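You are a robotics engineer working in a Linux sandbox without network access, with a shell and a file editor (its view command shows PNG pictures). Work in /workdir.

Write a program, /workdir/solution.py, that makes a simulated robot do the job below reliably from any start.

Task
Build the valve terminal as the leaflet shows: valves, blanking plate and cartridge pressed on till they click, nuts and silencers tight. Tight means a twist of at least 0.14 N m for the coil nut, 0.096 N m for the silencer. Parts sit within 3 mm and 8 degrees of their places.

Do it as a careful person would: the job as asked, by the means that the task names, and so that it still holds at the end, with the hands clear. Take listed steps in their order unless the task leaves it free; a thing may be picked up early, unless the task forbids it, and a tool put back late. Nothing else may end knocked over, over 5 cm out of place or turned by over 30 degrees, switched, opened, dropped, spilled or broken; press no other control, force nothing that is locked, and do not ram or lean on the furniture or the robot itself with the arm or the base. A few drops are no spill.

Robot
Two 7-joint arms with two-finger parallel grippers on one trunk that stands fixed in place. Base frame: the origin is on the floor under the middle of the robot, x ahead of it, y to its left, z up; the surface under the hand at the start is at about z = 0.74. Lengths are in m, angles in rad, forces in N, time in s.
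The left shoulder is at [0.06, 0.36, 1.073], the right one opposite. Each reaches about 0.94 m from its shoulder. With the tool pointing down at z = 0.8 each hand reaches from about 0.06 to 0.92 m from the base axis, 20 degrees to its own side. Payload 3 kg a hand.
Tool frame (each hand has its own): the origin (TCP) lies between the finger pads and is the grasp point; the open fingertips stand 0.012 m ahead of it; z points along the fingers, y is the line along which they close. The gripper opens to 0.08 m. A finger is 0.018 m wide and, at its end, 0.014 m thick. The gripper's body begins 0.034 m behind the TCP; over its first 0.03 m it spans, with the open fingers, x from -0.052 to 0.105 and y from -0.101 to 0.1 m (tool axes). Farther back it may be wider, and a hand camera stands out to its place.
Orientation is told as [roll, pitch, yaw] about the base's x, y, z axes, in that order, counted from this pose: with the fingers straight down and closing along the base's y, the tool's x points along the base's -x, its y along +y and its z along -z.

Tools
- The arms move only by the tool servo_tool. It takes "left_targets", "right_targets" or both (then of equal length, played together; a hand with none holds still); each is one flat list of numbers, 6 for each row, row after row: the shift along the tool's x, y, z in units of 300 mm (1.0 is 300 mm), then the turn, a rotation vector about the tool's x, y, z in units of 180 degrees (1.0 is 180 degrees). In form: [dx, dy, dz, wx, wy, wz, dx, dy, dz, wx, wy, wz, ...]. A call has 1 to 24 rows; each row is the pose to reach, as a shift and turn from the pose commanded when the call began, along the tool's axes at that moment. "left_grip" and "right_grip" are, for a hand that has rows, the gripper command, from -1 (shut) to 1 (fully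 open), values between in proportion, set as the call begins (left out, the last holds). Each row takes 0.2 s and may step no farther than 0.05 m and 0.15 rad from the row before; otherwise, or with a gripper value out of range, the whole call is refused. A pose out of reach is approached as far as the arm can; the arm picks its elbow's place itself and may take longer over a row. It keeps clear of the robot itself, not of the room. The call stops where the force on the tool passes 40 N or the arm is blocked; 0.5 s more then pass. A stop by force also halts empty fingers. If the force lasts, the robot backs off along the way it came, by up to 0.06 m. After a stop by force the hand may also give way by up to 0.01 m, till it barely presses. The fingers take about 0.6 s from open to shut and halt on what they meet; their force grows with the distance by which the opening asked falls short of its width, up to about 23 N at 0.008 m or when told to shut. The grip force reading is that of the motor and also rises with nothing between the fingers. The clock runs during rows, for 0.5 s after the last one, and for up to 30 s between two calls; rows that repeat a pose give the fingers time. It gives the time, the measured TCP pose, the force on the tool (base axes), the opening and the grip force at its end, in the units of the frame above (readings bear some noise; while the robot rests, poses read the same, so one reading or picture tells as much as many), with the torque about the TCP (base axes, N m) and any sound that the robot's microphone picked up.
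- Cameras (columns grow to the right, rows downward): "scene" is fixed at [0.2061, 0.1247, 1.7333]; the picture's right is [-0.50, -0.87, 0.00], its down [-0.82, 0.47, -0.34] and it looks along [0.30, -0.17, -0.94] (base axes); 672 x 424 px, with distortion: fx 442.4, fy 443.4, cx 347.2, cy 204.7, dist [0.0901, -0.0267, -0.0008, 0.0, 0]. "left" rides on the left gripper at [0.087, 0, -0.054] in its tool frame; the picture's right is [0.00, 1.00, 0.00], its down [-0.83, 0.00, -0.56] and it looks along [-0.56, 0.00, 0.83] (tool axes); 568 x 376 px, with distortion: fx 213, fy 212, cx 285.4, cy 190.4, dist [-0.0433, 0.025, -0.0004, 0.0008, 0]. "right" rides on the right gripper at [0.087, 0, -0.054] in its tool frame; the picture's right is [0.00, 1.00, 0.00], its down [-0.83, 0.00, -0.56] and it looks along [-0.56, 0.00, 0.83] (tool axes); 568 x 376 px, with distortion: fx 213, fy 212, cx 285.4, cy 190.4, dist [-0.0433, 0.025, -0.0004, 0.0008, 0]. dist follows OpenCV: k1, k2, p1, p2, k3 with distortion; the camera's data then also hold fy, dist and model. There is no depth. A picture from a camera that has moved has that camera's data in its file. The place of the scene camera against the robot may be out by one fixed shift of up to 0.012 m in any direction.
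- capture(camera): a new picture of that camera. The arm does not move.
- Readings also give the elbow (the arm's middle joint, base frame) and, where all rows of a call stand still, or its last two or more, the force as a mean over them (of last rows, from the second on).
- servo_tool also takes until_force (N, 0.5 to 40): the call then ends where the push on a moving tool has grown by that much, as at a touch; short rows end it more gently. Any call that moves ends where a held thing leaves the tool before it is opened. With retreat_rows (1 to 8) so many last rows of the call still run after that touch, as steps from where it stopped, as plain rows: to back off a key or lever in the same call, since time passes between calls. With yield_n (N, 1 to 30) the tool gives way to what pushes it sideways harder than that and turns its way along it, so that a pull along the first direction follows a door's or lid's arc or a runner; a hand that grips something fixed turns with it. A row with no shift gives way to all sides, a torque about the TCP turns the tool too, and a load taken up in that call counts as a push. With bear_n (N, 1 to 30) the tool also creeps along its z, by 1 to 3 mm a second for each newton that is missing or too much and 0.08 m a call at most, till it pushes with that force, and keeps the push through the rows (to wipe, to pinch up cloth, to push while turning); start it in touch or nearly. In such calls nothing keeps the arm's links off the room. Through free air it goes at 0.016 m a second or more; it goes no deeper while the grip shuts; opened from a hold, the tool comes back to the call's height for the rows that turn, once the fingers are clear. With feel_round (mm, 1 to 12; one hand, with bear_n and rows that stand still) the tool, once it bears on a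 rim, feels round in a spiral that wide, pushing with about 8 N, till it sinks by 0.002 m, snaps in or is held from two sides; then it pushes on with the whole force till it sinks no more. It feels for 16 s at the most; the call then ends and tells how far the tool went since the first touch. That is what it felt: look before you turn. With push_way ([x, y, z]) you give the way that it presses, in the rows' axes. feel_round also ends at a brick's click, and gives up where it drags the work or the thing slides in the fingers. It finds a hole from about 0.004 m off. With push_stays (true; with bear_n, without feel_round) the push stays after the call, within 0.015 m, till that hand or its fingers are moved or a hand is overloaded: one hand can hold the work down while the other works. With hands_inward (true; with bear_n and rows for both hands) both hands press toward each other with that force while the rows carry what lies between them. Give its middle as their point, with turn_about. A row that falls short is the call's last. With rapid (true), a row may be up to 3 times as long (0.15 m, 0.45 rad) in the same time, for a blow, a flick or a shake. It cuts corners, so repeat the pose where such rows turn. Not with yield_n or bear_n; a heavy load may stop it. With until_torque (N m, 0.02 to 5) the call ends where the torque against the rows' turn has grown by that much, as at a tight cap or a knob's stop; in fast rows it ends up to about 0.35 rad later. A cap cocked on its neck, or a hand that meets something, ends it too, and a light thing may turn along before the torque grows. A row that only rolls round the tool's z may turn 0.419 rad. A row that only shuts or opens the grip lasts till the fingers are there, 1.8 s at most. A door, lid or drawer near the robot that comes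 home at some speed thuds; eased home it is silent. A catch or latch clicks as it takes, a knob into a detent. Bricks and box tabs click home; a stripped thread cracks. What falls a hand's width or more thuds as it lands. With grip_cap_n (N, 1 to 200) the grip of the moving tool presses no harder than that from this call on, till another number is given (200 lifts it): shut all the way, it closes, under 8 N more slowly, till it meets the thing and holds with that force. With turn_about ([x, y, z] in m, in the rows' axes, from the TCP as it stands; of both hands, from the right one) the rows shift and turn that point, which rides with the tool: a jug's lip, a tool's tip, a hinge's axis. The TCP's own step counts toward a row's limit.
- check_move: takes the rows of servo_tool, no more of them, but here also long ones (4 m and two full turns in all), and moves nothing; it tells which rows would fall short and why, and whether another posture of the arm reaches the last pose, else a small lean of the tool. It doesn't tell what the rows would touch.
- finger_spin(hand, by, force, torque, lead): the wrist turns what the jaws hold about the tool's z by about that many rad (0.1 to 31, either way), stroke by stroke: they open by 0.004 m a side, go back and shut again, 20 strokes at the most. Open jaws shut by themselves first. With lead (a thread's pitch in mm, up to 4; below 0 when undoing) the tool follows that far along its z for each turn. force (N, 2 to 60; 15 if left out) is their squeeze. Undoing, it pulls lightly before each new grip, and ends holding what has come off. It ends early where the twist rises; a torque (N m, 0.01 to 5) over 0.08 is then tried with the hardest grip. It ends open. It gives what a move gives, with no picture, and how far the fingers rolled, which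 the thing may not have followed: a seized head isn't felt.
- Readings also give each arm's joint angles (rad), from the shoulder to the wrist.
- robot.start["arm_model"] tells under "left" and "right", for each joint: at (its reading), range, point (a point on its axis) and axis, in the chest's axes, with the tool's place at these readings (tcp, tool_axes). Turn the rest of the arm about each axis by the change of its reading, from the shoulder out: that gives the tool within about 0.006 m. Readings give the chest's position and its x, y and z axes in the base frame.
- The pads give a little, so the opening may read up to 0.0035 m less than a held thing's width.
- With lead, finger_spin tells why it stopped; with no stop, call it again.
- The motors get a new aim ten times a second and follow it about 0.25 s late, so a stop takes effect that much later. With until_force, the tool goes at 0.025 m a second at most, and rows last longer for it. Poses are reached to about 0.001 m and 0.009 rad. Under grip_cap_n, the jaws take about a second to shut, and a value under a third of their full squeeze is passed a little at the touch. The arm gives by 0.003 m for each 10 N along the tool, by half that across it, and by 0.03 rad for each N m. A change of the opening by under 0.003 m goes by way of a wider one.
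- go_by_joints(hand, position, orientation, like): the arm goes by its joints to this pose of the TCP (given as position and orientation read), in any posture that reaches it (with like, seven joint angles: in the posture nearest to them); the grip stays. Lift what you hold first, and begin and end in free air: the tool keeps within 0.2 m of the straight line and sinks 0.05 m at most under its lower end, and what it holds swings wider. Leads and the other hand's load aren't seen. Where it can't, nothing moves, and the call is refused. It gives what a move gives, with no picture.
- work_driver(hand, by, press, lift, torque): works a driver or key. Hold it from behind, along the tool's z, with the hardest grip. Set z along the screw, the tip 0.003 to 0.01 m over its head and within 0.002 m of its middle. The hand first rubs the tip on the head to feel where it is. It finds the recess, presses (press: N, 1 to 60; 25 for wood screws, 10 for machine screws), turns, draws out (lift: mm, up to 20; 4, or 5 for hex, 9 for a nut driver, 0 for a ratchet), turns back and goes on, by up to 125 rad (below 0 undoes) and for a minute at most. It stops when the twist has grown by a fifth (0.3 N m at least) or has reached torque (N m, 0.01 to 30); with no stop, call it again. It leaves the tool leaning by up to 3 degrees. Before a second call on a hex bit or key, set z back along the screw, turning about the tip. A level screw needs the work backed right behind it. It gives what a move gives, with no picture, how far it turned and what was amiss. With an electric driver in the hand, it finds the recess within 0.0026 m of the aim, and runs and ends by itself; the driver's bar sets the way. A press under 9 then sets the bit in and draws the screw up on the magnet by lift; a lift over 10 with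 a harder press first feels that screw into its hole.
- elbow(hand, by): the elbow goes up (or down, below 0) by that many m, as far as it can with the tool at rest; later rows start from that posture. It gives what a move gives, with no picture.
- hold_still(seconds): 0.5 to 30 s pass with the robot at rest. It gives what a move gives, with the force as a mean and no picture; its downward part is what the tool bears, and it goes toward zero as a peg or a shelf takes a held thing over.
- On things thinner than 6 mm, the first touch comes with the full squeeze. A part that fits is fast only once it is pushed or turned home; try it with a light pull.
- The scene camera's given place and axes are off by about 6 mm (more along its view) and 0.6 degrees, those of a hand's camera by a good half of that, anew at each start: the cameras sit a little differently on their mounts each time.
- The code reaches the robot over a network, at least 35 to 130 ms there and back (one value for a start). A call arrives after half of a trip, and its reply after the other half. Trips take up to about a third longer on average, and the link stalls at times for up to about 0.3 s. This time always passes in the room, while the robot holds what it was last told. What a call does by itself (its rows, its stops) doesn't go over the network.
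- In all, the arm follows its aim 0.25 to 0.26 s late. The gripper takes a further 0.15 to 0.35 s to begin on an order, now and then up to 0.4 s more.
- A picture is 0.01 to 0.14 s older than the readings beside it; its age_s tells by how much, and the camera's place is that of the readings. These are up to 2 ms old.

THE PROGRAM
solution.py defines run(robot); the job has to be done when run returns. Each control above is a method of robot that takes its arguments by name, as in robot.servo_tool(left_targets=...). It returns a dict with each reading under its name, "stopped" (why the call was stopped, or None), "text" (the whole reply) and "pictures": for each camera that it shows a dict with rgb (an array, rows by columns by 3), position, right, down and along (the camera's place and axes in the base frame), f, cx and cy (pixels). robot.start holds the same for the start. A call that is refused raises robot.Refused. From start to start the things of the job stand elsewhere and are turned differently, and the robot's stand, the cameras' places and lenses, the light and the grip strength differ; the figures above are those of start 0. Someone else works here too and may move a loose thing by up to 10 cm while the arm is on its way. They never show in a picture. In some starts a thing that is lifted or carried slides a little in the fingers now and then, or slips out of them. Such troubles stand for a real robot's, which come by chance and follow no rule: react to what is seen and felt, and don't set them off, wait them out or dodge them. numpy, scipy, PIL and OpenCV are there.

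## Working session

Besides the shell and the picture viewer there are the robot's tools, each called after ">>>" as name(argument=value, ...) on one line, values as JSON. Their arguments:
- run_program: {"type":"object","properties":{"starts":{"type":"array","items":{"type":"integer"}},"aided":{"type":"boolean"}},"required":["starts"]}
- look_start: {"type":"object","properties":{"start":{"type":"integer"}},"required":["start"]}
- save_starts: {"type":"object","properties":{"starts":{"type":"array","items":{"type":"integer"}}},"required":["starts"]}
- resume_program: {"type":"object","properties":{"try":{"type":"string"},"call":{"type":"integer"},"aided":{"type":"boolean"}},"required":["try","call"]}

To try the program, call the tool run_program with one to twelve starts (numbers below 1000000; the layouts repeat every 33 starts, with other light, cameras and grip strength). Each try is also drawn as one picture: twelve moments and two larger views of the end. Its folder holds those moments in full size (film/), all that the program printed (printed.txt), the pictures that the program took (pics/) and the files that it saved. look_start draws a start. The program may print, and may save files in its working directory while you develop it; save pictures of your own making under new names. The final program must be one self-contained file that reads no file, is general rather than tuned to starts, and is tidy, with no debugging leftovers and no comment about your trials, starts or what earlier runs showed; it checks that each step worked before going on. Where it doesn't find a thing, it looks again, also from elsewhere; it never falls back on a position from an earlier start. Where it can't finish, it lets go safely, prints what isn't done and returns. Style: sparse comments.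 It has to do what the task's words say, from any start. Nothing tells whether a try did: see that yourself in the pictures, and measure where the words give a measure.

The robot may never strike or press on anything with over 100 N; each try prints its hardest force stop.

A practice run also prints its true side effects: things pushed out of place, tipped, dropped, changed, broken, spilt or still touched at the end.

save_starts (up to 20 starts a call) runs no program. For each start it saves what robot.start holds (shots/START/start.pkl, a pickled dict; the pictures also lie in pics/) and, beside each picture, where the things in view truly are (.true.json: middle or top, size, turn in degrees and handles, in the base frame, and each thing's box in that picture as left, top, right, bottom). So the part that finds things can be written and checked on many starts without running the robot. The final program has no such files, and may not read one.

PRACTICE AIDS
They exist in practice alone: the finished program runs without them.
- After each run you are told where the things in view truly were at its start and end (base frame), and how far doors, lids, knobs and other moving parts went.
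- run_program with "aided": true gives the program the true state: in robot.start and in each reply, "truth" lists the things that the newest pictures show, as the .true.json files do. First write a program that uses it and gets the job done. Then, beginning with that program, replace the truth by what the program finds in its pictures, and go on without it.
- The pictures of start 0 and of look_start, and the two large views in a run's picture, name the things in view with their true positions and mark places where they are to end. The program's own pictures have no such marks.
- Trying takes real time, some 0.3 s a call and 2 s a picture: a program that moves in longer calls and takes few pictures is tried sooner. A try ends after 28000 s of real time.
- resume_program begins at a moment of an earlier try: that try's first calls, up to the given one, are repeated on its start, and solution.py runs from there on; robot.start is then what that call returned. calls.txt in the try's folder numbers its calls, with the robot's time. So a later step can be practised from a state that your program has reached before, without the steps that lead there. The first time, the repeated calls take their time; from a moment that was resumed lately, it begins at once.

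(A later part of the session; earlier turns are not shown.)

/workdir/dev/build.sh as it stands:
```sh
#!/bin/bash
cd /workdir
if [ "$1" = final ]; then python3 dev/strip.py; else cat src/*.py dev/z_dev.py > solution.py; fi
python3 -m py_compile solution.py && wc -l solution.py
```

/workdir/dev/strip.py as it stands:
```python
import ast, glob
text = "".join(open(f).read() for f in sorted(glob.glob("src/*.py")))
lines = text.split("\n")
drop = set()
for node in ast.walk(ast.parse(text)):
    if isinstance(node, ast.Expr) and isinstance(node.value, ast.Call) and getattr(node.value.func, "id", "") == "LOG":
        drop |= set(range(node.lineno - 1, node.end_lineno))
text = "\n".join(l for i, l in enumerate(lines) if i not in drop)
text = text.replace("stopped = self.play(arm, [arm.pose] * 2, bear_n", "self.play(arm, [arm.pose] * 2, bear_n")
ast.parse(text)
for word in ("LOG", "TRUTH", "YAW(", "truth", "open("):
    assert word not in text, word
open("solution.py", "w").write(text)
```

```bash
cd /workdir; cat dev/t_fake.py | head -80; time python3 dev/t_fake.py solution.py 2>&1 | tail -15; ls runs | tail -5; cp solution.py tmp/final_v1.py
```

```text
"""Smoke test: recorded tour, then a kinematic stand-in with a crude world."""
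import sys,inspect,time
exec(open('/workdir/dev/replay.py').read())
from scipy.spatial.transform import Rotation
src=open(sys.argv[1] if len(sys.argv)>1 else '/workdir/solution.py').read()
if 'import pickle, time, traceback' in src: src=src[:src.index('import pickle, time, traceback')]
def log(*a):
    if a[0] in('plan','screwed','prod'): print(*['%.2f'%x if isinstance(x,float) else x for x in a])
ns={'LOG':log,'TRUTH':lambda *a:None,'YAW':lambda *a:None}; exec(compile(src,'sol','exec'),ns)
np.set_printoptions(precision=1,suppress=True)
frame,rot,DOWN=ns['frame'],ns['rot'],ns['DOWN']
class Fake(Replay):
    def __getattr__(s,name):
        def call(**k):
            if 'state' not in s.__dict__: s.state=dict(s.start,pictures={}); s.caps=[x[2] for x in s.s[1:] if x[0]=='capture']
            if name=='capture' and s.k<10:
                s.pic=r=s.caps[s.k]
                for p in r['pictures'].values(): p['rgb']=cv2.imread(s.pics[s.k])[...,::-1].copy()
                s.k+=1; return r
            s.i+=1; st=s.state; stack=[f.function for f in inspect.stack(0)]
            if name=='capture':
                h=k['camera'];T=pose(st,h)@ns['CAMERA'];p=dict(next(iter(s.pic['pictures'].values())))
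                p.update(rgb=np.full_like(p['rgb'],90),position=T[:3,3],right=T[:3,0],down=T[:3,1],along=T[:3,2])
                return dict(stopped=None,text='',pictures={h:p})
            if name!='servo_tool': return dict(st)
            h='left' if 'left_targets' in k else 'right'; rows=np.reshape(k[h+'_targets'],(-1,6)); assert len(rows)<=24
            P=frame(rows[:,:3]*.3,rot(rows[:,3:]*np.pi)); D=np.linalg.inv(np.concatenate([[np.eye(4)],P[:-1]]))@P
            w=ns['rotvec'](D[:,:3,:3]); m=3 if k.get('rapid') else 1
            assert (np.linalg.norm(D[:,:3,3],axis=1)<=.05*m).all(),stack
            assert ((np.linalg.norm(w,axis=1)<=.15*m)|((np.linalg.norm(w[:,:2],axis=1)<1e-3)&(abs(w[:,2])<.419))).all(),(stack,w)
            T=pose(st,h)@P[-1]; st[h+'_position']=T[:3,3]; st[h+'_orientation']=Rotation.from_matrix(T[:3,:3]@DOWN).as_euler('xyz')
            st['text']='';st['stopped']=None; st[h+'_wrist_force']=[0,0,-2*('holds_fast' in stack)+30*('press' in stack)]; st.pop(h+'_mean force',None)
            if h+'_grip' in k:
                st[h+'_width']=(k[h+'_grip']+1)*.04
                if k[h+'_grip']==-1 and 'prod' not in stack: st[h+'_width']=next((f.frame.f_locals['plan'].width for f in inspect.stack(0) if f.function in('take','mount')),.02)
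            if 'press' in stack and 'snap_on' in stack and len(rows)==3: st['text']='heard: snap'
            st[h+'_ft_torque']=[0,0,.2*('tighten' in stack)]; st[h+'_joint angles']=[0,0,.5,0,0,0,0]
            return dict(st)
        return call
def pose(st,h): return frame(st[h+'_position'],Rotation.from_euler('xyz',st[h+'_orientation']).as_matrix()@DOWN)
ns['Hands'].confirm=lambda *a:True
r=Fake('014_start27',10**6); ns['run'](r); print(r.i,'calls',time.process_time())
The valve terminal is built.
474 calls 77.450325616
021_start26
021_start3
021_start30
021_start5
021_start8
real	1m14.284s
user	1m13.740s
sys	0m4.009s
```

>>> run_program(starts=[1023,1024,1025,1027,1029,1030,1032,1033,1034,1035,1039,1040], aided=false)

```text
start 1023: the program ran to its end; ended at 1058 s after 615 calls; force stops 0; side effects: none; picture: runs/022_start1023/film.png
truly, at the start (base frame, m): solenoid coil middle [0.425, -0.143, 0.76], turned 59.0 degrees; solenoid coil middle [0.544, -0.06, 0.764], turned -165.0 degrees; solenoid coil middle [0.646, -0.156, 0.764], turned -178.0 degrees; red valve middle [0.451, 0.047, 0.781], turned 138.0 degrees; yellow valve middle [0.486, 0.226, 0.781], turned 150.0 degrees; green valve middle [0.745, 0.002, 0.781], turned -89.0 degrees; coil nut middle [0.452, 0.153, 0.754], turned -134.0 degrees; coil nut middle [0.495, 0.107, 0.754], turned 41.0 degrees; coil nut middle [0.739, 0.13, 0.754], turned -66.0 degrees; blanking plate middle [0.691, 0.297, 0.755], turned -113.0 degrees; silencer middle [0.57, 0.162, 0.766], turned 8.0 degrees; silencer middle [0.77, -0.212, 0.766], turned 6.0 degrees; supply cartridge middle [0.497, -0.099, 0.763], turned 83.0 degrees; lab shirt middle [0.557, 0.491, 0.79]; wash basket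 middle [0.671, 0.485, 0.77], turned 90.0 degrees; lab shirt middle [0.777, 0.492, 0.79]
truly, at the end (base frame, m): solenoid coil middle [0.675, -0.015, 0.826], turned -92.0 degrees; solenoid coil middle [0.675, 0.035, 0.826], turned -93.0 degrees; solenoid coil middle [0.676, 0.085, 0.826], turned -92.0 degrees; red valve middle [0.663, 0.085, 0.819], turned -92.0 degrees; yellow valve middle [0.663, 0.035, 0.819], turned -92.0 degrees; green valve middle [0.663, -0.015, 0.819], turned -92.0 degrees; coil nut middle [0.669, 0.085, 0.848], turned 59.0 degrees; coil nut middle [0.669, 0.035, 0.848], turned -168.0 degrees; coil nut middle [0.669, -0.015, 0.848], turned -14.0 degrees; blanking plate middle [0.662, -0.065, 0.795], turned -90.0 degrees; silencer middle [0.608, 0.072, 0.798], turned 46.0 degrees; silencer middle [0.607, -0.052, 0.798], turned 7.0 degrees; supply cartridge middle [0.608, 0.01, 0.795], turned 136.0 degrees; lab shirt middle [0.557, 0.491, 0.79]; folded lab shirt middle [0.605, -0.444, 0.769], turned -89.0 degrees; lab shirt middle [0.777, 0.492, 0.79]
Mishap: the fingers missed the coil nut.
The valve terminal is built.

start 1024: the program ran to its end; ended at 1274 s after 734 calls; force stops 0; side effects: none; picture: runs/022_start1024/film.png
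truly, at the start (base frame, m): solenoid coil middle [0.608, -0.061, 0.764], turned -158.0 degrees; solenoid coil middle [0.669, -0.186, 0.764], turned 172.0 degrees; solenoid coil middle [0.53, -0.15, 0.761], turned 129.0 degrees; red valve middle [0.588, 0.277, 0.781], turned 0.0 degrees; yellow valve middle [0.661, 0.232, 0.781], turned -16.0 degrees; green valve middle [0.535, 0.301, 0.777], turned -171.0 degrees; coil nut middle [0.551, -0.014, 0.754], turned -115.0 degrees; coil nut middle [0.748, -0.216, 0.754], turned 54.0 degrees; coil nut middle [0.661, 0.307, 0.746], turned 36.0 degrees; blanking plate middle [0.641, 0.123, 0.756], turned -30.0 degrees; silencer middle [0.566, 0.16, 0.766], turned 170.0 degrees; silencer middle [0.694, -0.24, 0.766], turned -160.0 degrees; supply cartridge middle [0.593, -0.144, 0.763], turned -110.0 degrees; folded lab shirt middle [0.705, -0.444, 0.769], turned -89.0 degrees; folded lab shirt middle [0.722, -0.439, 0.749], turned -91.0 degrees; lab shirt middle [0.657, 0.491, 0.79]
truly, at the end (base frame, m): solenoid coil middle [0.776, 0.085, 0.826], turned -93.0 degrees; solenoid coil middle [0.776, 0.035, 0.826], turned -92.0 degrees; solenoid coil middle [0.776, -0.015, 0.826], turned -91.0 degrees; red valve middle [0.763, 0.085, 0.819], turned -92.0 degrees; yellow valve middle [0.763, 0.035, 0.819], turned -92.0 degrees; green valve middle [0.763, -0.015, 0.819], turned -92.0 degrees; coil nut middle [0.769, 0.085, 0.848], turned -60.0 degrees; coil nut middle [0.769, 0.035, 0.848], turned -5.0 degrees; coil nut middle [0.769, -0.015, 0.848], turned -19.0 degrees; blanking plate middle [0.763, -0.065, 0.795], turned -90.0 degrees; silencer middle [0.708, 0.072, 0.798], turned -126.0 degrees; silencer middle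 [0.708, -0.052, 0.798], turned -61.0 degrees; supply cartridge middle [0.708, 0.01, 0.795], turned -96.0 degrees; lab shirt middle [0.657, 0.491, 0.79]; folded lab shirt middle [0.705, -0.444, 0.769], turned -89.0 degrees; folded lab shirt middle [0.722, -0.439, 0.749], turned -91.0 degrees
The valve terminal is built.

start 1025: the program ran to its end; ended at 1342 s after 776 calls; force stops 3, the hardest at 40 N; side effects: none; picture: runs/022_start1025/film.png
truly, at the start (base frame, m): solenoid coil middle [0.449, -0.172, 0.764], turned 166.0 degrees; solenoid coil middle [0.33, -0.098, 0.762], turned -133.0 degrees; solenoid coil middle [0.534, -0.289, 0.764], turned -93.0 degrees; red valve middle [0.412, 0.083, 0.781], turned 98.0 degrees; yellow valve middle [0.38, -0.177, 0.781], turned -134.0 degrees; green valve middle [0.414, 0.024, 0.781], turned 5.0 degrees; coil nut middle [0.353, 0.073, 0.754], turned 142.0 degrees; coil nut middle [0.507, 0.116, 0.754], turned 156.0 degrees; coil nut middle [0.654, -0.164, 0.754], turned 84.0 degrees; blanking plate middle [0.587, 0.177, 0.756], turned 158.0 degrees; silencer middle [0.365, 0.158, 0.766], turned -86.0 degrees; silencer middle [0.654, -0.255, 0.766], turned -70.0 degrees; supply cartridge middle [0.665, -0.106, 0.763], turned -128.0 degrees; valve manifold middle [0.541, -0.09, 0.77], turned -90.0 degrees; valve kit board middle [0.506, -0.09, 0.748], turned -90.0 degrees; lab shirt middle [0.457, 0.391, 0.79]
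truly, at the end (base frame, m): solenoid coil middle [0.576, -0.066, 0.826], turned -92.0 degrees; solenoid coil middle [0.576, -0.116, 0.826], turned -93.0 degrees; solenoid coil middle [0.576, -0.015, 0.826], turned -92.0 degrees; red valve middle [0.563, -0.015, 0.819], turned -91.0 degrees; yellow valve middle [0.563, -0.065, 0.819], turned -92.0 degrees; green valve middle [0.563, -0.115, 0.819], turned -92.0 degrees; coil nut middle [0.569, -0.015, 0.848], turned -3.0 degrees; coil nut middle [0.569, -0.065, 0.848], turned 154.0 degrees; coil nut middle [0.569, -0.115, 0.848], turned -89.0 degrees; blanking plate middle [0.563, -0.165, 0.795], turned -91.0 degrees; silencer middle [0.508, -0.152, 0.798], turned -63.0 degrees; silencer middle [0.508, -0.028, 0.798], turned -59.0 degrees; supply cartridge middle [0.508, -0.09, 0.795], turned -80.0 degrees; lab shirt middle [0.677, 0.392, 0.79]; folded lab shirt middle [0.505, -0.544, 0.769], turned -89.0 degrees; lab shirt middle [0.457, 0.391, 0.79]
Mishap: the yellow valve slipped out of the fingers.
Mishap: the yellow valve slipped out of the fingers.
Mishap: the silencer slipped out of the fingers.
The valve terminal is built.

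start 1027: the program ran to its end; ended at 1359 s after 818 calls; force stops 0; side effects: none; picture: runs/022_start1027/film.png
truly, at the start (base frame, m): solenoid coil middle [0.617, -0.023, 0.764], turned -176.0 degrees; solenoid coil middle [0.386, -0.191, 0.764], turned -116.0 degrees; solenoid coil middle [0.38, -0.274, 0.764], turned -123.0 degrees; red valve middle [0.395, -0.081, 0.781], turned 162.0 degrees; yellow valve middle [0.376, 0.019, 0.781], turned 96.0 degrees; green valve middle [0.296, -0.033, 0.781], turned 25.0 degrees; coil nut middle [0.316, -0.197, 0.754], turned -151.0 degrees; coil nut middle [0.441, 0.23, 0.754], turned -155.0 degrees; coil nut middle [0.524, -0.275, 0.754], turned 154.0 degrees; blanking plate middle [0.28, 0.156, 0.754], turned -80.0 degrees; silencer middle [0.301, 0.202, 0.766], turned -122.0 degrees; silencer middle [0.301, -0.284, 0.766], turned 83.0 degrees; supply cartridge middle [0.265, -0.116, 0.756], turned -115.0 degrees; valve kit leaflet middle [0.757, -0.026, 0.873], turned -90.0 degrees; folded lab shirt middle [0.455, -0.494, 0.769], turned -89.0 degrees; folded lab shirt middle [0.472, -0.489, 0.749], turned -91.0 degrees
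truly, at the end (base frame, m): solenoid coil middle [0.526, -0.015, 0.826], turned -92.0 degrees; solenoid coil middle [0.526, 0.035, 0.826], turned -93.0 degrees; solenoid coil middle [0.526, -0.065, 0.826], turned -91.0 degrees; red valve middle [0.513, 0.035, 0.819], turned -92.0 degrees; yellow valve middle [0.513, -0.015, 0.819], turned -91.0 degrees; green valve middle [0.513, -0.065, 0.819], turned -92.0 degrees; coil nut middle [0.519, -0.015, 0.848], turned -94.0 degrees; coil nut middle [0.519, -0.065, 0.848], turned -29.0 degrees; coil nut middle [0.519, 0.035, 0.848], turned 79.0 degrees; blanking plate middle [0.513, -0.115, 0.795], turned -90.0 degrees; silencer middle [0.458, -0.102, 0.798], turned -178.0 degrees; silencer middle [0.458, 0.022, 0.798], turned 105.0 degrees; supply cartridge middle [0.458, -0.04, 0.795], turned -54.0 degrees; lab shirt middle [0.627, 0.441, 0.79]; wash basket middle [0.521, 0.435, 0.77], turned 90.0 degrees; folded lab shirt middle [0.455, -0.494, 0.769], turned -89.0 degrees
The valve terminal is built.

start 1029: the program ran to its end; ended at 1271 s after 710 calls; force stops 0; side effects: none; picture: runs/022_start1029/film.png
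truly, at the start (base frame, m): solenoid coil middle [0.687, -0.189, 0.764], turned 24.0 degrees; solenoid coil middle [0.593, -0.204, 0.764], turned -155.0 degrees; solenoid coil middle [0.512, -0.136, 0.764], turned -80.0 degrees; red valve middle [0.692, 0.237, 0.781], turned 140.0 degrees; yellow valve middle [0.504, 0.286, 0.781], turned 60.0 degrees; green valve middle [0.494, -0.013, 0.781], turned 74.0 degrees; coil nut middle [0.577, 0.124, 0.754], turned -143.0 degrees; coil nut middle [0.738, -0.199, 0.754], turned 16.0 degrees; coil nut middle [0.809, 0.111, 0.754], turned 142.0 degrees; blanking plate middle [0.482, 0.154, 0.754], turned 128.0 degrees; silencer middle [0.627, 0.309, 0.749], turned -180.0 degrees; silencer middle [0.566, -0.081, 0.766], turned -76.0 degrees; supply cartridge middle [0.785, -0.207, 0.763], turned -51.0 degrees; valve manifold middle [0.691, 0.01, 0.77], turned -90.0 degrees; valve kit board middle [0.656, 0.01, 0.748], turned -90.0 degrees; folded lab shirt middle [0.655, -0.444, 0.769], turned -89.0 degrees
truly, at the end (base frame, m): solenoid coil middle [0.726, 0.035, 0.826], turned -93.0 degrees; solenoid coil middle [0.725, -0.015, 0.826], turned -93.0 degrees; solenoid coil middle [0.726, 0.086, 0.826], turned -92.0 degrees; red valve middle [0.713, 0.086, 0.819], turned -92.0 degrees; yellow valve middle [0.713, 0.036, 0.819], turned -92.0 degrees; green valve middle [0.713, -0.014, 0.819], turned -92.0 degrees; coil nut middle [0.719, 0.085, 0.848], turned -21.0 degrees; coil nut middle [0.719, 0.035, 0.848], turned -85.0 degrees; coil nut middle [0.719, -0.015, 0.848], turned 61.0 degrees; blanking plate middle [0.713, -0.064, 0.795], turned -90.0 degrees; silencer middle [0.658, -0.051, 0.798], turned 144.0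 degrees; silencer middle [0.658, 0.073, 0.798], turned 165.0 degrees; supply cartridge middle [0.658, 0.011, 0.795], turned -65.0 degrees; lab shirt middle [0.607, 0.492, 0.79]; folded lab shirt middle [0.655, -0.444, 0.769], turned -89.0 degrees; folded lab shirt middle [0.672, -0.439, 0.749], turned -91.0 degrees
The valve terminal is built.

start 1030: the program ran to its end; ended at 1158 s after 717 calls; force stops 0; side effects: none; picture: runs/022_start1030/film.png
truly, at the start (base frame, m): solenoid coil middle [0.591, -0.313, 0.764], turned 137.0 degrees; solenoid coil middle [0.687, -0.097, 0.764], turned -68.0 degrees; solenoid coil middle [0.404, -0.305, 0.764], turned -129.0 degrees; red valve middle [0.403, 0.127, 0.781], turned -18.0 degrees; yellow valve middle [0.347, -0.136, 0.753], turned -3.0 degrees; green valve middle [0.438, -0.133, 0.781], turned 5.0 degrees; coil nut middle [0.504, 0.023, 0.754], turned 100.0 degrees; coil nut middle [0.495, -0.155, 0.754], turned 115.0 degrees; coil nut middle [0.705, 0.078, 0.754], turned 124.0 degrees; blanking plate middle [0.394, -0.206, 0.756], turned -132.0 degrees; silencer middle [0.622, 0.13, 0.766], turned 61.0 degrees; silencer middle [0.531, -0.264, 0.766], turned -52.0 degrees; supply cartridge middle [0.674, -0.318, 0.763], turned -175.0 degrees; valve manifold middle [0.591, -0.09, 0.77], turned -90.0 degrees; valve kit board middle [0.556, -0.09, 0.748], turned -90.0 degrees; folded lab shirt middle [0.555, -0.544, 0.769], turned -89.0 degrees
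truly, at the end (base frame, m): solenoid coil middle [0.626, -0.116, 0.826], turned -93.0 degrees; solenoid coil middle [0.626, -0.015, 0.826], turned -93.0 degrees; solenoid coil middle [0.626, -0.066, 0.826], turned -92.0 degrees; red valve middle [0.613, -0.015, 0.819], turned -92.0 degrees; yellow valve middle [0.613, -0.065, 0.819], turned -92.0 degrees; green valve middle [0.613, -0.115, 0.819], turned -91.0 degrees; coil nut middle [0.619, -0.065, 0.848], turned -67.0 degrees; coil nut middle [0.619, -0.015, 0.848], turned 178.0 degrees; coil nut middle [0.619, -0.115, 0.848], turned -47.0 degrees; blanking plate middle [0.613, -0.165, 0.795], turned -91.0 degrees; silencer middle [0.558, -0.152, 0.798], turned 8.0 degrees; silencer middle [0.558, -0.028, 0.798], turned 135.0 degrees; supply cartridge middle [0.558, -0.09, 0.795], turned -133.0 degrees; lab shirt middle [0.727, 0.391, 0.79]; lab shirt middle [0.507, 0.391, 0.79]; folded lab shirt middle [0.555, -0.544, 0.769], turned -89.0 degrees
The valve terminal is built.

start 1032: the program ran to its end; ended at 1418 s after 828 calls; force stops 0; side effects: none; picture: runs/022_start1032/film.png
truly, at the start (base frame, m): solenoid coil middle [0.528, -0.042, 0.761], turned 57.0 degrees; solenoid coil middle [0.522, -0.123, 0.76], turned 22.0 degrees; solenoid coil middle [0.843, -0.222, 0.764], turned 55.0 degrees; red valve middle [0.819, 0.219, 0.781], turned 78.0 degrees; yellow valve middle [0.839, 0.133, 0.781], turned -130.0 degrees; green valve middle [0.675, 0.228, 0.781], turned -34.0 degrees; coil nut middle [0.684, 0.305, 0.746], turned 117.0 degrees; coil nut middle [0.651, 0.089, 0.754], turned -91.0 degrees; coil nut middle [0.686, -0.144, 0.754], turned 102.0 degrees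; blanking plate middle [0.565, 0.245, 0.756], turned -10.0 degrees; silencer middle [0.729, 0.178, 0.766], turned -55.0 degrees; silencer middle [0.563, 0.08, 0.766], turned -34.0 degrees; supply cartridge middle [0.776, -0.189, 0.763], turned 106.0 degrees; valve manifold middle [0.741, 0.01, 0.77], turned -90.0 degrees; lab shirt middle [0.657, 0.491, 0.79]; valve kit board middle [0.706, 0.01, 0.748], turned -90.0 degrees
truly, at the end (base frame, m): solenoid coil middle [0.776, 0.085, 0.826], turned -93.0 degrees; solenoid coil middle [0.775, 0.035, 0.826], turned -92.0 degrees; solenoid coil middle [0.776, -0.015, 0.826], turned -91.0 degrees; red valve middle [0.763, 0.085, 0.819], turned -92.0 degrees; yellow valve middle [0.763, 0.035, 0.819], turned -92.0 degrees; green valve middle [0.763, -0.015, 0.819], turned -92.0 degrees; coil nut middle [0.769, -0.015, 0.848], turned 27.0 degrees; coil nut middle [0.769, 0.085, 0.848], turned -61.0 degrees; coil nut middle [0.769, 0.035, 0.848], turned -4.0 degrees; blanking plate middle [0.763, -0.065, 0.795], turned -90.0 degrees; silencer middle [0.708, -0.052, 0.798], turned -6.0 degrees; silencer middle [0.708, 0.072, 0.798], turned 68.0 degrees; supply cartridge middle [0.708, 0.01, 0.795], turned 129.0 degrees; lab shirt middle [0.657, 0.491, 0.79]; folded lab shirt middle [0.705, -0.444, 0.769], turned -89.0 degrees; folded lab shirt middle [0.722, -0.439, 0.749], turned -91.0 degrees
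The valve terminal is built.

start 1033: the program ran to its end; ended at 1189 s after 708 calls; force stops 0; side effects: none; picture: runs/022_start1033/film.png
truly, at the start (base frame, m): solenoid coil middle [0.737, -0.173, 0.764], turned -57.0 degrees; solenoid coil middle [0.428, -0.093, 0.761], turned 105.0 degrees; solenoid coil middle [0.579, -0.172, 0.764], turned 28.0 degrees; red valve middle [0.594, 0.291, 0.781], turned -46.0 degrees; yellow valve middle [0.513, 0.327, 0.781], turned 162.0 degrees; green valve middle [0.721, 0.258, 0.781], turned 31.0 degrees; coil nut middle [0.462, 0.22, 0.754], turned 68.0 degrees; coil nut middle [0.663, -0.104, 0.754], turned -135.0 degrees; coil nut middle [0.458, -0.178, 0.754], turned 103.0 degrees; blanking plate middle [0.491, -0.024, 0.756], turned -20.0 degrees; silencer middle [0.547, 0.052, 0.766], turned -173.0 degrees; silencer middle [0.416, 0.023, 0.759], turned 146.0 degrees; supply cartridge middle [0.458, 0.084, 0.763], turned -110.0 degrees; valve manifold middle [0.641, 0.06, 0.77], turned -90.0 degrees; lab shirt middle [0.557, 0.541, 0.79]; valve kit board middle [0.606, 0.06, 0.748], turned -90.0 degrees
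truly, at the end (base frame, m): solenoid coil middle [0.675, 0.035, 0.826], turned -91.0 degrees; solenoid coil middle [0.675, 0.085, 0.826], turned -91.0 degrees; solenoid coil middle [0.675, 0.136, 0.826], turned -88.0 degrees; red valve middle [0.663, 0.135, 0.819], turned -89.0 degrees; yellow valve middle [0.663, 0.085, 0.819], turned -92.0 degrees; green valve middle [0.663, 0.035, 0.819], turned -92.0 degrees; coil nut middle [0.669, 0.085, 0.848], turned -59.0 degrees; coil nut middle [0.669, 0.035, 0.848], turned 118.0 degrees; coil nut middle [0.669, 0.135, 0.848], turned -2.0 degrees; blanking plate middle [0.662, -0.015, 0.795], turned -91.0 degrees; silencer middle [0.607, -0.002, 0.798], turned -166.0 degrees; silencer middle [0.608, 0.122, 0.798], turned -108.0 degrees; supply cartridge middle [0.608, 0.06, 0.795], turned -131.0 degrees; lab shirt middle [0.557, 0.541, 0.79]; folded lab shirt middle [0.605, -0.394, 0.769], turned -89.0 degrees; lab shirt middle [0.777, 0.541, 0.79]
The valve terminal is built.

start 1034: the program ran to its end; ended at 1131 s after 650 calls; force stops 0; side effects: none; picture: runs/022_start1034/film.png
truly, at the start (base frame, m): solenoid coil middle [0.562, -0.255, 0.764], turned 118.0 degrees; solenoid coil middle [0.568, -0.108, 0.764], turned -90.0 degrees; solenoid coil middle [0.808, -0.348, 0.764], turned -35.0 degrees; red valve middle [0.714, 0.077, 0.781], turned -90.0 degrees; yellow valve middle [0.501, -0.153, 0.781], turned -123.0 degrees; green valve middle [0.512, 0.12, 0.781], turned 171.0 degrees; coil nut middle [0.505, -0.003, 0.754], turned -118.0 degrees; coil nut middle [0.462, -0.015, 0.746], turned 124.0 degrees; coil nut middle [0.592, -0.153, 0.754], turned 38.0 degrees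; blanking plate middle [0.524, -0.05, 0.756], turned 104.0 degrees; silencer middle [0.806, -0.087, 0.766], turned -143.0 degrees; silencer middle [0.626, -0.355, 0.766], turned 42.0 degrees; supply cartridge middle [0.799, -0.274, 0.763], turned -133.0 degrees; lab shirt middle [0.607, 0.341, 0.79]; wash basket middle [0.721, 0.335, 0.77], turned 90.0 degrees; lab shirt middle [0.827, 0.342, 0.79]
truly, at the end (base frame, m): solenoid coil middle [0.726, -0.116, 0.826], turned -94.0 degrees; solenoid coil middle [0.726, -0.066, 0.826], turned -92.0 degrees; solenoid coil middle [0.726, -0.165, 0.826], turned -90.0 degrees; red valve middle [0.713, -0.065, 0.819], turned -92.0 degrees; yellow valve middle [0.713, -0.115, 0.819], turned -92.0 degrees; green valve middle [0.713, -0.165, 0.819], turned -92.0 degrees; coil nut middle [0.719, -0.165, 0.848], turned 68.0 degrees; coil nut middle [0.719, -0.065, 0.848], turned -47.0 degrees; coil nut middle [0.719, -0.115, 0.848], turned -157.0 degrees; blanking plate middle [0.713, -0.215, 0.795], turned -90.0 degrees; silencer middle [0.658, -0.078, 0.798], turned -148.0 degrees; silencer middle [0.658, -0.202, 0.798], turned -4.0 degrees; supply cartridge middle [0.658, -0.14, 0.795], turned -123.0 degrees; lab shirt middle [0.607, 0.341, 0.79]; folded lab shirt middle [0.655, -0.594, 0.769], turned -89.0 degrees; wash basket middle [0.721, 0.335, 0.77], turned 90.0 degrees
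The valve terminal is built.

start 1035: the program ran to its end; ended at 1733 s after 1032 calls; force stops 0; side effects: none; picture: runs/022_start1035/film.png
truly, at the start (base frame, m): solenoid coil middle [0.539, 0.076, 0.764], turned -137.0 degrees; solenoid coil middle [0.729, -0.204, 0.764], turned 35.0 degrees; solenoid coil middle [0.647, -0.232, 0.764], turned 171.0 degrees; red valve middle [0.718, 0.264, 0.781], turned 7.0 degrees; yellow valve middle [0.429, 0.126, 0.778], turned 115.0 degrees; green valve middle [0.493, -0.073, 0.781], turned 137.0 degrees; coil nut middle [0.756, -0.025, 0.754], turned -17.0 degrees; coil nut middle [0.446, 0.231, 0.754], turned -134.0 degrees; coil nut middle [0.418, -0.074, 0.746], turned 25.0 degrees; blanking plate middle [0.752, 0.205, 0.756], turned -61.0 degrees; silencer middle [0.564, 0.308, 0.759], turned -112.0 degrees; silencer middle [0.45, -0.132, 0.766], turned -149.0 degrees; supply cartridge middle [0.467, 0.05, 0.763], turned -81.0 degrees; valve manifold middle [0.641, 0.01, 0.77], turned -90.0 degrees; valve kit board middle [0.606, 0.01, 0.748], turned -90.0 degrees; lab shirt middle [0.557, 0.491, 0.79]
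truly, at the end (base frame, m): solenoid coil middle [0.677, 0.085, 0.826], turned -92.0 degrees; solenoid coil middle [0.676, -0.015, 0.826], turned -94.0 degrees; solenoid coil middle [0.676, 0.035, 0.826], turned -92.0 degrees; red valve middle [0.663, 0.085, 0.819], turned -92.0 degrees; yellow valve middle [0.663, 0.035, 0.819], turned -92.0 degrees; green valve middle [0.663, -0.015, 0.819], turned -92.0 degrees; coil nut middle [0.669, 0.085, 0.848], turned 152.0 degrees; coil nut middle [0.669, -0.015, 0.848], turned -59.0 degrees; coil nut middle [0.669, 0.035, 0.848], turned 57.0 degrees; blanking plate middle [0.663, -0.065, 0.795], turned -90.0 degrees; silencer middle [0.608, 0.072, 0.798], turned 158.0 degrees; silencer middle [0.608, -0.052, 0.798], turned -120.0 degrees; supply cartridge middle [0.608, 0.01, 0.795], turned -93.0 degrees; lab shirt middle [0.557, 0.491, 0.79]; folded lab shirt middle [0.605, -0.444, 0.769], turned -89.0 degrees; lab shirt middle [0.777, 0.492, 0.79]
Mishap: the right hand did not get through.
Mishap: the right hand did not get through.
Mishap: the right hand did not get through.
Mishap: the right hand did not get through.
Mishap: the right hand did not get through.
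Mishap: the right hand did not get through.
Mishap: the right hand did not get through.
Mishap: the right hand did not get through.
Mishap: the right hand did not get through.
The valve terminal is built.

start 1039: the program ran to its end; ended at 1276 s after 786 calls; force stops 0; side effects: none; picture: runs/022_start1039/film.png
truly, at the start (base frame, m): solenoid coil middle [0.455, -0.064, 0.764], turned 25.0 degrees; solenoid coil middle [0.74, -0.384, 0.764], turned -117.0 degrees; solenoid coil middle [0.446, -0.314, 0.764], turned 139.0 degrees; red valve middle [0.687, 0.096, 0.781], turned 141.0 degrees; yellow valve middle [0.485, -0.148, 0.781], turned -64.0 degrees; green valve middle [0.754, 0.086, 0.781], turned 81.0 degrees; coil nut middle [0.535, -0.377, 0.754], turned 151.0 degrees; coil nut middle [0.418, -0.222, 0.746], turned 2.0 degrees; coil nut middle [0.541, 0.091, 0.754], turned -29.0 degrees; blanking plate middle [0.43, 0.101, 0.754], turned -153.0 degrees; silencer middle [0.598, 0.084, 0.766], turned 32.0 degrees; silencer middle [0.556, -0.119, 0.766], turned 120.0 degrees; supply cartridge middle [0.758, -0.308, 0.763], turned -128.0 degrees; valve manifold middle [0.641, -0.14, 0.77], turned -90.0 degrees; lab shirt middle [0.557, 0.341, 0.79]; valve kit board middle [0.606, -0.14, 0.748], turned -90.0 degrees
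truly, at the end (base frame, m): solenoid coil middle [0.676, -0.115, 0.826], turned -92.0 degrees; solenoid coil middle [0.676, -0.165, 0.826], turned -92.0 degrees; solenoid coil middle [0.676, -0.066, 0.826], turned -92.0 degrees; red valve middle [0.663, -0.065, 0.819], turned -92.0 degrees; yellow valve middle [0.663, -0.115, 0.819], turned -92.0 degrees; green valve middle [0.663, -0.165, 0.819], turned -92.0 degrees; coil nut middle [0.669, -0.115, 0.848], turned 57.0 degrees; coil nut middle [0.669, -0.065, 0.848], turned 33.0 degrees; coil nut middle [0.669, -0.165, 0.848], turned 49.0 degrees; blanking plate middle [0.663, -0.215, 0.795], turned -90.0 degrees; silencer middle [0.608, -0.202, 0.798], turned -19.0 degrees; silencer middle [0.608, -0.078, 0.798], turned 129.0 degrees; supply cartridge middle [0.608, -0.14, 0.795], turned -113.0 degrees; lab shirt middle [0.557, 0.341, 0.79]; folded lab shirt middle [0.605, -0.594, 0.769], turned -89.0 degrees; lab shirt middle [0.777, 0.341, 0.79]
Mishap: the fingers missed the coil nut.
The valve terminal is built.

start 1040: the program ran to its end; ended at 1113 s after 658 calls; force stops 1, the hardest at 40 N; side effects: none; picture: runs/022_start1040/film.png
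truly, at the start (base frame, m): solenoid coil middle [0.37, -0.165, 0.756], turned -169.0 degrees; solenoid coil middle [0.401, -0.078, 0.764], turned -2.0 degrees; solenoid coil middle [0.458, -0.325, 0.764], turned -142.0 degrees; red valve middle [0.708, 0.01, 0.781], turned 21.0 degrees; yellow valve middle [0.429, 0.098, 0.781], turned -90.0 degrees; green valve middle [0.398, 0.157, 0.781], turned -141.0 degrees; coil nut middle [0.377, 0.055, 0.746], turned -138.0 degrees; coil nut middle [0.449, -0.176, 0.754], turned -60.0 degrees; coil nut middle [0.46, -0.264, 0.754], turned -111.0 degrees; blanking plate middle [0.641, 0.124, 0.756], turned -31.0 degrees; silencer middle [0.707, -0.067, 0.766], turned 133.0 degrees; silencer middle [0.676, -0.282, 0.766], turned -136.0 degrees; supply cartridge middle [0.548, -0.258, 0.763], turned 123.0 degrees; valve manifold middle [0.591, -0.09, 0.77], turned -90.0 degrees; folded lab shirt middle [0.555, -0.544, 0.769], turned -89.0 degrees; valve kit board middle [0.556, -0.09, 0.748], turned -90.0 degrees
truly, at the end (base frame, m): solenoid coil middle [0.626, -0.065, 0.826], turned -92.0 degrees; solenoid coil middle [0.626, -0.115, 0.826], turned -93.0 degrees; solenoid coil middle [0.627, -0.015, 0.826], turned -93.0 degrees; red valve middle [0.613, -0.015, 0.819], turned -92.0 degrees; yellow valve middle [0.613, -0.065, 0.819], turned -92.0 degrees; green valve middle [0.613, -0.115, 0.819], turned -92.0 degrees; coil nut middle [0.619, -0.115, 0.848], turned 44.0 degrees; coil nut middle [0.619, -0.065, 0.848], turned 97.0 degrees; coil nut middle [0.619, -0.015, 0.848], turned -5.0 degrees; blanking plate middle [0.613, -0.165, 0.795], turned -91.0 degrees; silencer middle [0.558, -0.028, 0.798], turned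 -41.0 degrees; silencer middle [0.558, -0.152, 0.798], turned 88.0 degrees; supply cartridge middle [0.558, -0.09, 0.795], turned 139.0 degrees; lab shirt middle [0.727, 0.392, 0.79]; folded lab shirt middle [0.555, -0.544, 0.769], turned -89.0 degrees; lab shirt middle [0.507, 0.391, 0.79]
The valve terminal is built.
```

```bash
cd /workdir; ls runs/022_start1035; ls runs/022_start1035/pics | wc -l; head -c 1500 runs/022_start1035/calls.txt; cat runs/022_start1035/printed.txt
```

```text
calls.txt
film
film.png
pics
printed.txt
solution.py
232
1 4.9 s servo_tool
2 7.3 s servo_tool
3 7.4 s capture
4 10.1 s servo_tool
5 10.2 s capture
6 12.1 s servo_tool
7 12.2 s capture
8 14.8 s servo_tool
9 14.9 s capture
10 17.5 s servo_tool
11 17.6 s capture
12 21.6 s servo_tool
13 23.5 s go_by_joints
14 26.8 s servo_tool
15 26.9 s capture
16 29.4 s servo_tool
17 29.5 s capture
18 31.4 s servo_tool
19 31.5 s capture
20 34.1 s servo_tool
21 34.2 s capture
22 36.8 s servo_tool
23 36.9 s capture
24 70.4 s servo_tool
25 70.6 s capture
26 73.5 s servo_tool
27 75.4 s servo_tool
28 77.0 s servo_tool
29 82.4 s servo_tool
30 84.6 s servo_tool
31 84.7 s capture
32 89.6 s servo_tool
33 90.8 s servo_tool
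34 96.3 s servo_tool
35 99.7 s servo_tool
36 99.8 s capture
37 101.7 s servo_tool
38 103.3 s servo_tool
39 104.7 s servo_tool
40 109.5 s servo_tool
41 109.5 s capture
42 111.9 s servo_tool
43 112.9 s servo_tool
44 113.8 s servo_tool
45 114.8 s servo_tool
46 115.8 s servo_tool
47 116.9 s servo_tool
48 117.0 s capture
49 118.8 s servo_tool
50 119.9 s servo_tool
51 121.1 s servo_tool
52 122.3 s servo_tool
53 123.4 s servo_tool
54 124.4 s servo_tool
55 126.3 s servo_tool
56 131.4 s servo_tool
57 134.2 s servo_tool
58 134.3 s capture
59 136.4 s servo_tool
60 138.2 s servo_tool
61 139.3 s servo_tool
62 144.8 s servo_tool
63 147.3 s servo_tool
64 147.4 s capture
65 151.1 s servo_tool
66 152.2 s servo_tool
67 155.9 s servo_tool
68 158.4 s servo_tool
69 158.5 s capture
70 160.2 s servo_tool
71 162.0 s servo_tool
72 163.2 s servo_tool
73 167.2 s servoMishap: the right hand did not get through.
Mishap: the right hand did not get through.
Mishap: the right hand did not get through.
Mishap: the right hand did not get through.
Mishap: the right hand did not get through.
Mishap: the right hand did not get through.
Mishap: the right hand did not get through.
Mishap: the right hand did not get through.
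Mishap: the right hand did not get through.
The valve terminal is built.
```

View /workdir/runs/022_start1035/film.png

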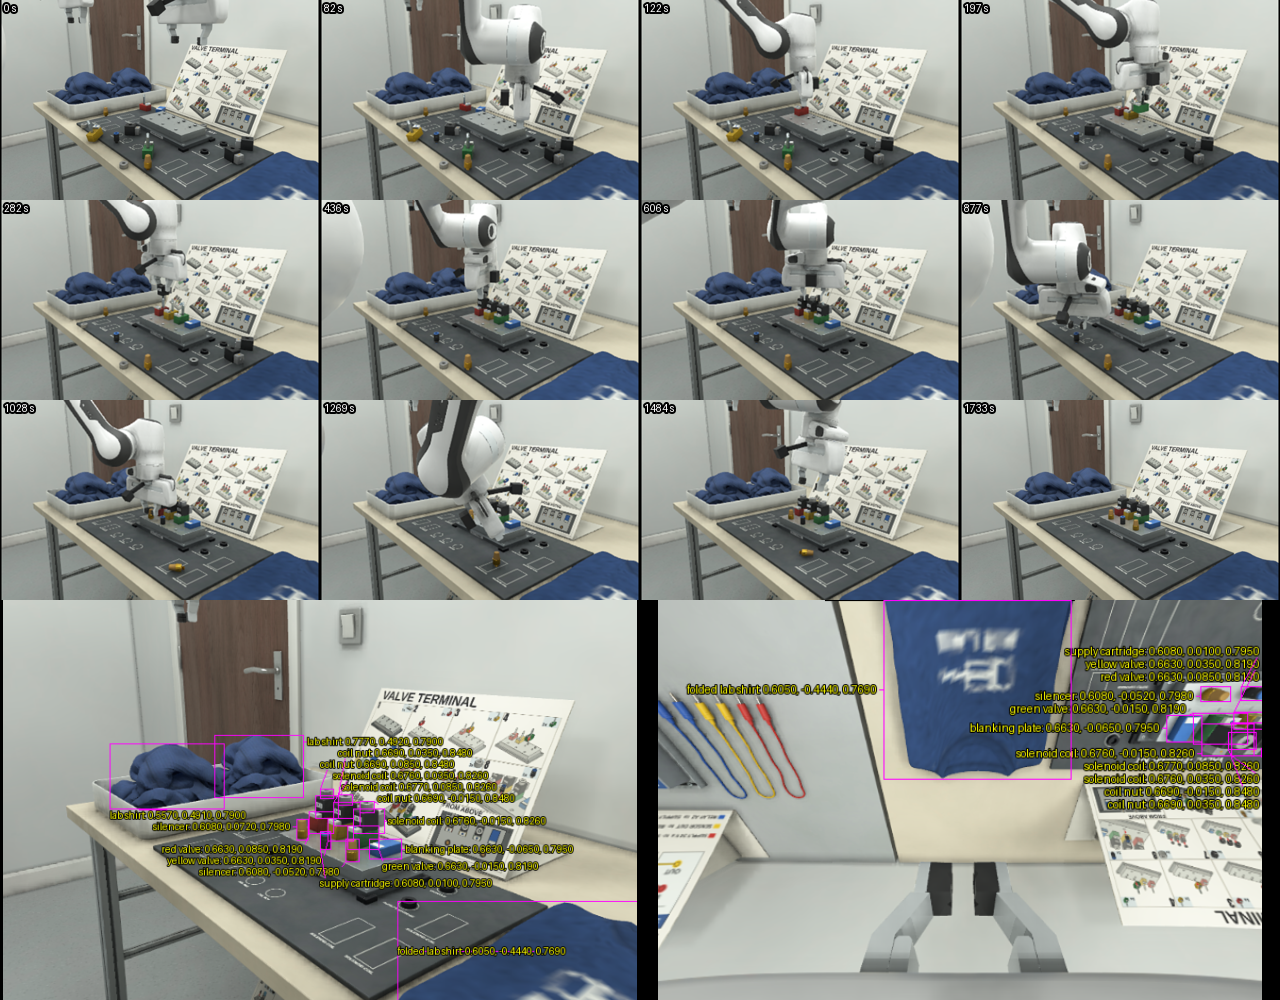

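```bash
cd /workdir; dev/build.sh; ls runs/022_start1035/film; awk '$2>800' runs/022_start1035/calls.txt | awk '{printf "%s:%s%s ", $1,$2,substr($4,1,1)}' | fold -w 200 | head -60
```

```text
1890 solution.py
00_0s.png
01_82s.png
02_122s.png
03_197s.png
04_282s.png
05_436s.png
06_606s.png
07_877s.png
08_1028s.png
09_1269s.png
10_1484s.png
11_1733s.png
441:800.3s 442:801.3s 443:802.2s 444:805.9s 445:807.1s 446:808.0s 447:810.5s 448:811.5s 449:812.7s 450:813.6s 451:814.6s 452:815.6s 453:816.5s 454:817.5s 455:818.5s 456:819.4s 457:820.4s 458:821.5s 45
9:822.4s 460:823.4s 461:824.4s 462:825.3s 463:826.5s 464:828.3s 465:829.6s 466:830.6s 467:831.5s 468:832.5s 469:833.5s 470:834.5s 471:835.4s 472:836.4s 473:837.4s 474:838.3s 475:839.3s 476:840.3s 477:
841.2s 478:842.2s 479:843.7s 480:845.4s 481:846.4s 482:847.4s 483:848.3s 484:849.7s 485:850.7s 486:851.8s 487:852.7s 488:853.7s 489:854.6s 490:855.6s 491:856.6s 492:857.5s 493:858.7s 494:859.9s 495:86
1.0s 496:862.4s 497:863.6s 498:864.7s 499:865.9s 500:867.1s 501:868.2s 502:869.2s 503:870.8s 504:873.8s 505:873.9c 506:876.5s 507:878.2s 508:879.0s 509:880.0s 510:883.0s 511:883.1c 512:884.7s 513:885.
6s 514:886.6s 515:887.6s 516:888.5s 517:889.6s 518:889.7c 519:891.5s 520:892.6s 521:893.9s 522:895.0s 523:896.0s 524:897.2s 525:899.0s 526:902.7s 527:902.8c 528:904.2s 529:908.0s 530:908.0c 531:910.9s
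 532:911.0c 533:915.7s 534:915.7c 535:918.3s 536:918.4c 537:921.1s 538:921.1c 539:923.1s 540:923.1c 541:925.8s 542:925.9c 543:929.5s 544:932.7s 545:932.8c 546:935.4s 547:935.5c 548:937.6s 549:937.6c 5
50:940.3s 551:940.4c 552:942.9s 553:943.0c 554:953.2s 555:953.3c 556:956.0s 557:957.8s 558:958.9s 559:963.3s 560:963.4c 561:967.1s 562:968.2s 563:971.1s 564:975.7s 565:975.8c 566:977.9s 567:979.7s 568
:980.8s 569:984.2s 570:984.3c 571:985.7s 572:986.6s 573:987.6s 574:988.6s 575:989.7s 576:989.8c 577:991.4s 578:992.4s 579:993.3s 580:994.6s 581:995.8s 582:997.1s 583:998.3s 584:999.9s 585:1001.2s 586:
1002.9s 587:1004.0s 588:1005.4s 589:1007.1s 590:1008.7s 591:1010.3s 592:1011.2s 593:1012.2s 594:1013.1s 595:1014.1s 596:1015.8s 597:1016.9s 598:1018.3s 599:1020.0s 600:1021.3s 601:1022.7s 602:1024.1s 
603:1025.3s 604:1026.7s 605:1027.6s 606:1028.6s 607:1030.2s 608:1031.4s 609:1032.8s 610:1033.7s 611:1035.4s 612:1036.5s 613:1037.9s 614:1039.3s 615:1040.5s 616:1041.9s 617:1042.9s 618:1043.8s 619:1045
.5s 620:1046.7s 621:1048.0s 622:1049.0s 623:1050.6s 624:1052.1s 625:1053.5s 626:1054.4s 627:1056.1s 628:1057.2s 629:1058.6s 630:1059.6s 631:1061.2s 632:1062.7s 633:1064.1s 634:1065.7s 635:1066.9s 636:
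1068.3s 637:1069.9s 638:1071.1s 639:1072.4s 640:1073.4s 641:1074.4s 642:1075.3s 643:1077.0s 644:1078.2s 645:1079.5s 646:1080.5s 647:1081.4s 648:1082.4s 649:1084.1s 650:1085.2s 651:1086.6s 652:1087.6s 
653:1088.5s 654:1089.5s 655:1091.1s 656:1092.3s 657:1093.7s 658:1095.3s 659:1096.5s 660:1097.9s 661:1099.5s 662:1100.7s 663:1102.0s 664:1103.7s 665:1104.9s 666:1106.2s 667:1107.2s 668:1108.2s 669:1109
.8s 670:1111.0s 671:1112.3s 672:1113.3s 673:1115.0s 674:1116.1s 675:1117.5s 676:1119.1s 677:1120.3s 678:1121.7s 679:1123.5s 680:1124.7s 681:1126.0s 682:1127.7s 683:1128.9s 684:1130.2s 685:1132.0s 686:
1133.5s 687:1135.6s 688:1136.6s 689:1138.6s 690:1140.8s 691:1142.1s 692:1143.1s 693:1144.0s 694:1145.0s 695:1146.0s 696:1147.0s 697:1147.9s 698:1148.9s 699:1149.9s 700:1150.8s 701:1151.8s 702:1152.8s 
703:1153.7s 704:1154.9s 705:1157.7s 706:1159.0s 707:1160.0s 708:1161.0s 709:1162.4s 710:1163.5s 711:1165.5s 712:1166.9s 713:1172.8s 714:1176.8s 715:1176.8c 716:1180.0s 717:1181.8s 718:1183.0s 719:1188
.3s 720:1189.1s 721:1189.2c 722:1192.6s 723:1194.0s 724:1197.4s 725:1199.4s 726:1200.1s 727:1201.3s 728:1203.5s 729:1204.7s 730:1205.6s 731:1207.6s 732:1208.6s 733:1209.6s 734:1211.2s 735:1212.1s 736:
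1213.3s 737:1214.1s 738:1215.0s 739:1216.5s 740:1217.9s 741:1219.1s 742:1220.2s 743:1222.7s 744:1223.9s 745:1224.9s 746:1225.9s 747:1227.5s 748:1228.6s 749:1229.5s 750:1231.2s 751:1232.8s 752:1234.3s 
753:1235.2s 754:1236.4s 755:1240.8s 756:1242.1s 757:1243.5s 758:1244.2s 759:1245.2s 760:1250.1s 761:1253.0s 762:1253.1c 763:1256.3s 764:1256.4c 765:1259.2s 766:1259.3c 767:1268.5s 768:1268.6c 769:1270
.9s 770:1272.7s 771:1273.9s 772:1276.7s 773:1276.7c 774:1279.7s 775:1281.2s 776:1284.7s 777:1287.2s 778:1287.3c 779:1288.7s 780:1291.9s 781:1292.0c 782:1294.8s 783:1294.9c 784:1300.8s 785:1300.9c 786:
1303.8s 787:1305.6s 788:1306.8s 789:1312.2s 790:1315.3s 791:1315.4c 792:1319.0s 793:1320.2s 794:1323.7s 795:1325.5s 796:1325.6c 797:1328.5s 798:1330.2s 799:1331.2s 800:1333.0s 801:1333.0c 802:1336.7s 
803:1337.8s 804:1340.6s 805:1342.4s 806:1342.5c 807:1345.5s 808:1347.2s 809:1348.4s 810:1350.2s 811:1350.2c 812:1353.7s 813:1354.7s 814:1357.5s 815:1359.2s 816:1359.3c 817:1362.3s 818:1364.1s 819:1365
.2s 820:1367.0s 821:1367.1c 822:1370.6s 823:1372.1s 824:1374.8s 825:1376.5s 826:1376.7c 827:1379.6s 828:1381.3s 829:1382.3s 830:1384.1s 831:1384.2c 832:1387.7s 833:1388.9s 834:1391.9s 835:1393.7s 836:
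1393.8c 837:1396.7s 838:1398.4s 839:1399.2s 840:1400.4s 841:1402.2s 842:1402.2c 843:1405.2s 844:1406.7s 845:1409.7s 846:1411.4s 847:1411.5c 848:1414.5s 849:1416.2s 850:1417.6s 851:1419.4s 852:1419.5c 
853:1423.3s 854:1424.4s 855:1427.2s 856:1428.9s 857:1429.0c 858:1430.4s 859:1434.5s 860:1434.6c 861:1437.4s 862:1437.5c 863:1442.9s 864:1445.5g 865:1450.9s 866:1451.0c 867:1454.1s 868:1455.9s 869:1457
.0s 870:1462.4s 871:1463.6s 872:1463.7c 873:1467.2s 874:1468.3s 875:1471.3s 876:1473.7s 877:1473.8c 878:1479.1s 879:1481.1g 880:1484.3s 881:1484.3c 882:1487.2s 883:1487.3c 884:1491.6s 885:1491.7c 886:
1494.8s 887:1496.5s 888:1497.5s 889:1502.7s 890:1502.8c 891:1505.6s 892:1506.8s 893:1509.7s 894:1512.5s 895:1512.6c 896:1514.0s 897:1517.4s 898:1517.4c 899:1520.3s 900:1520.4c 901:1525.3s 902:1525.4c 
903:1528.5s 904:1530.2s 905:1531.4s 906:1536.8s 907:1539.2s 908:1539.2c 909:1542.6s 910:1543.8s 911:1546.1s 912:1550.1s 913:1550.2c 914:1552.1s 915:1552.2c 916:1555.0s 917:1555.1c 918:1560.0s 919:1560
.1c 920:1563.3s 921:1565.1s 922:1566.2s 923:1571.8s 924:1573.7s 925:1573.8c 926:1577.1s 927:1578.5s 928:1581.1s 929:1584.1s 930:1584.2c 931:1585.7s 932:1588.1s 933:1588.1c 934:1590.9s 935:1591.0c 936:
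1596.8s 937:1596.9c 938:1599.0s 939:1600.8s 940:1602.0s 941:1605.6s 942:1605.6c 943:1607.1s 944:1608.0s 945:1609.0s 946:1610.3s 947:1611.4s 948:1612.7s 949:1614.2s 950:1615.4s 951:1617.4s 952:1619.8s 
953:1620.9s 954:1622.9s 955:1625.2s 956:1626.4s 957:1628.4s 958:1629.3s 959:1630.3s 960:1632.5s 961:1633.7s 962:1635.6s 963:1636.6s 964:1639.0s 965:1640.1s 966:1643.0s 967:1644.0s 968:1645.0s 969:1645
.9s 970:1648.5s 971:1649.7s 972:1651.6s 973:1652.6s 974:1655.0s 975:1656.5s 976:1658.5s 977:1660.9s 978:1662.3s 979:1664.3s 980:1666.8s 981:1668.0s 982:1669.9s 983:1670.9s 984:1671.8s 985:1672.8s 986:
1673.8s 987:1675.9s 988:1677.4s 989:1679.4s 990:1680.3s 991:1682.7s 992:1683.9s 993:1685.8s 994:1686.8s 995:1687.8s 996:1688.7s 997:1689.7s 998:1692.2s 999:1693.4s 1000:1694.9s 1001:1696.4s 1002:1697.
4s 1003:1698.8s 1004:1699.7s 1005:1700.7s 1006:1701.7s 1007:1702.6s 1008:1703.6s 1009:1704.6s 1010:1705.5s 1011:1706.5s 1012:1707.5s 1013:1708.6s 1014:1710.2s 1015:1711.2s 1016:1712.1s 1017:1713.1s 10
18:1714.1s 1019:1715.4s 1020:1716.4s 1021:1717.4s 1022:1718.3s 1023:1719.3s 1024:1720.2s 1025:1721.4s 1026:1722.5s 1027:1723.7s 1028:1725.0s 1029:1726.5s 1030:1730.9s 1031:1732.0s 1032:1733.2s 
```

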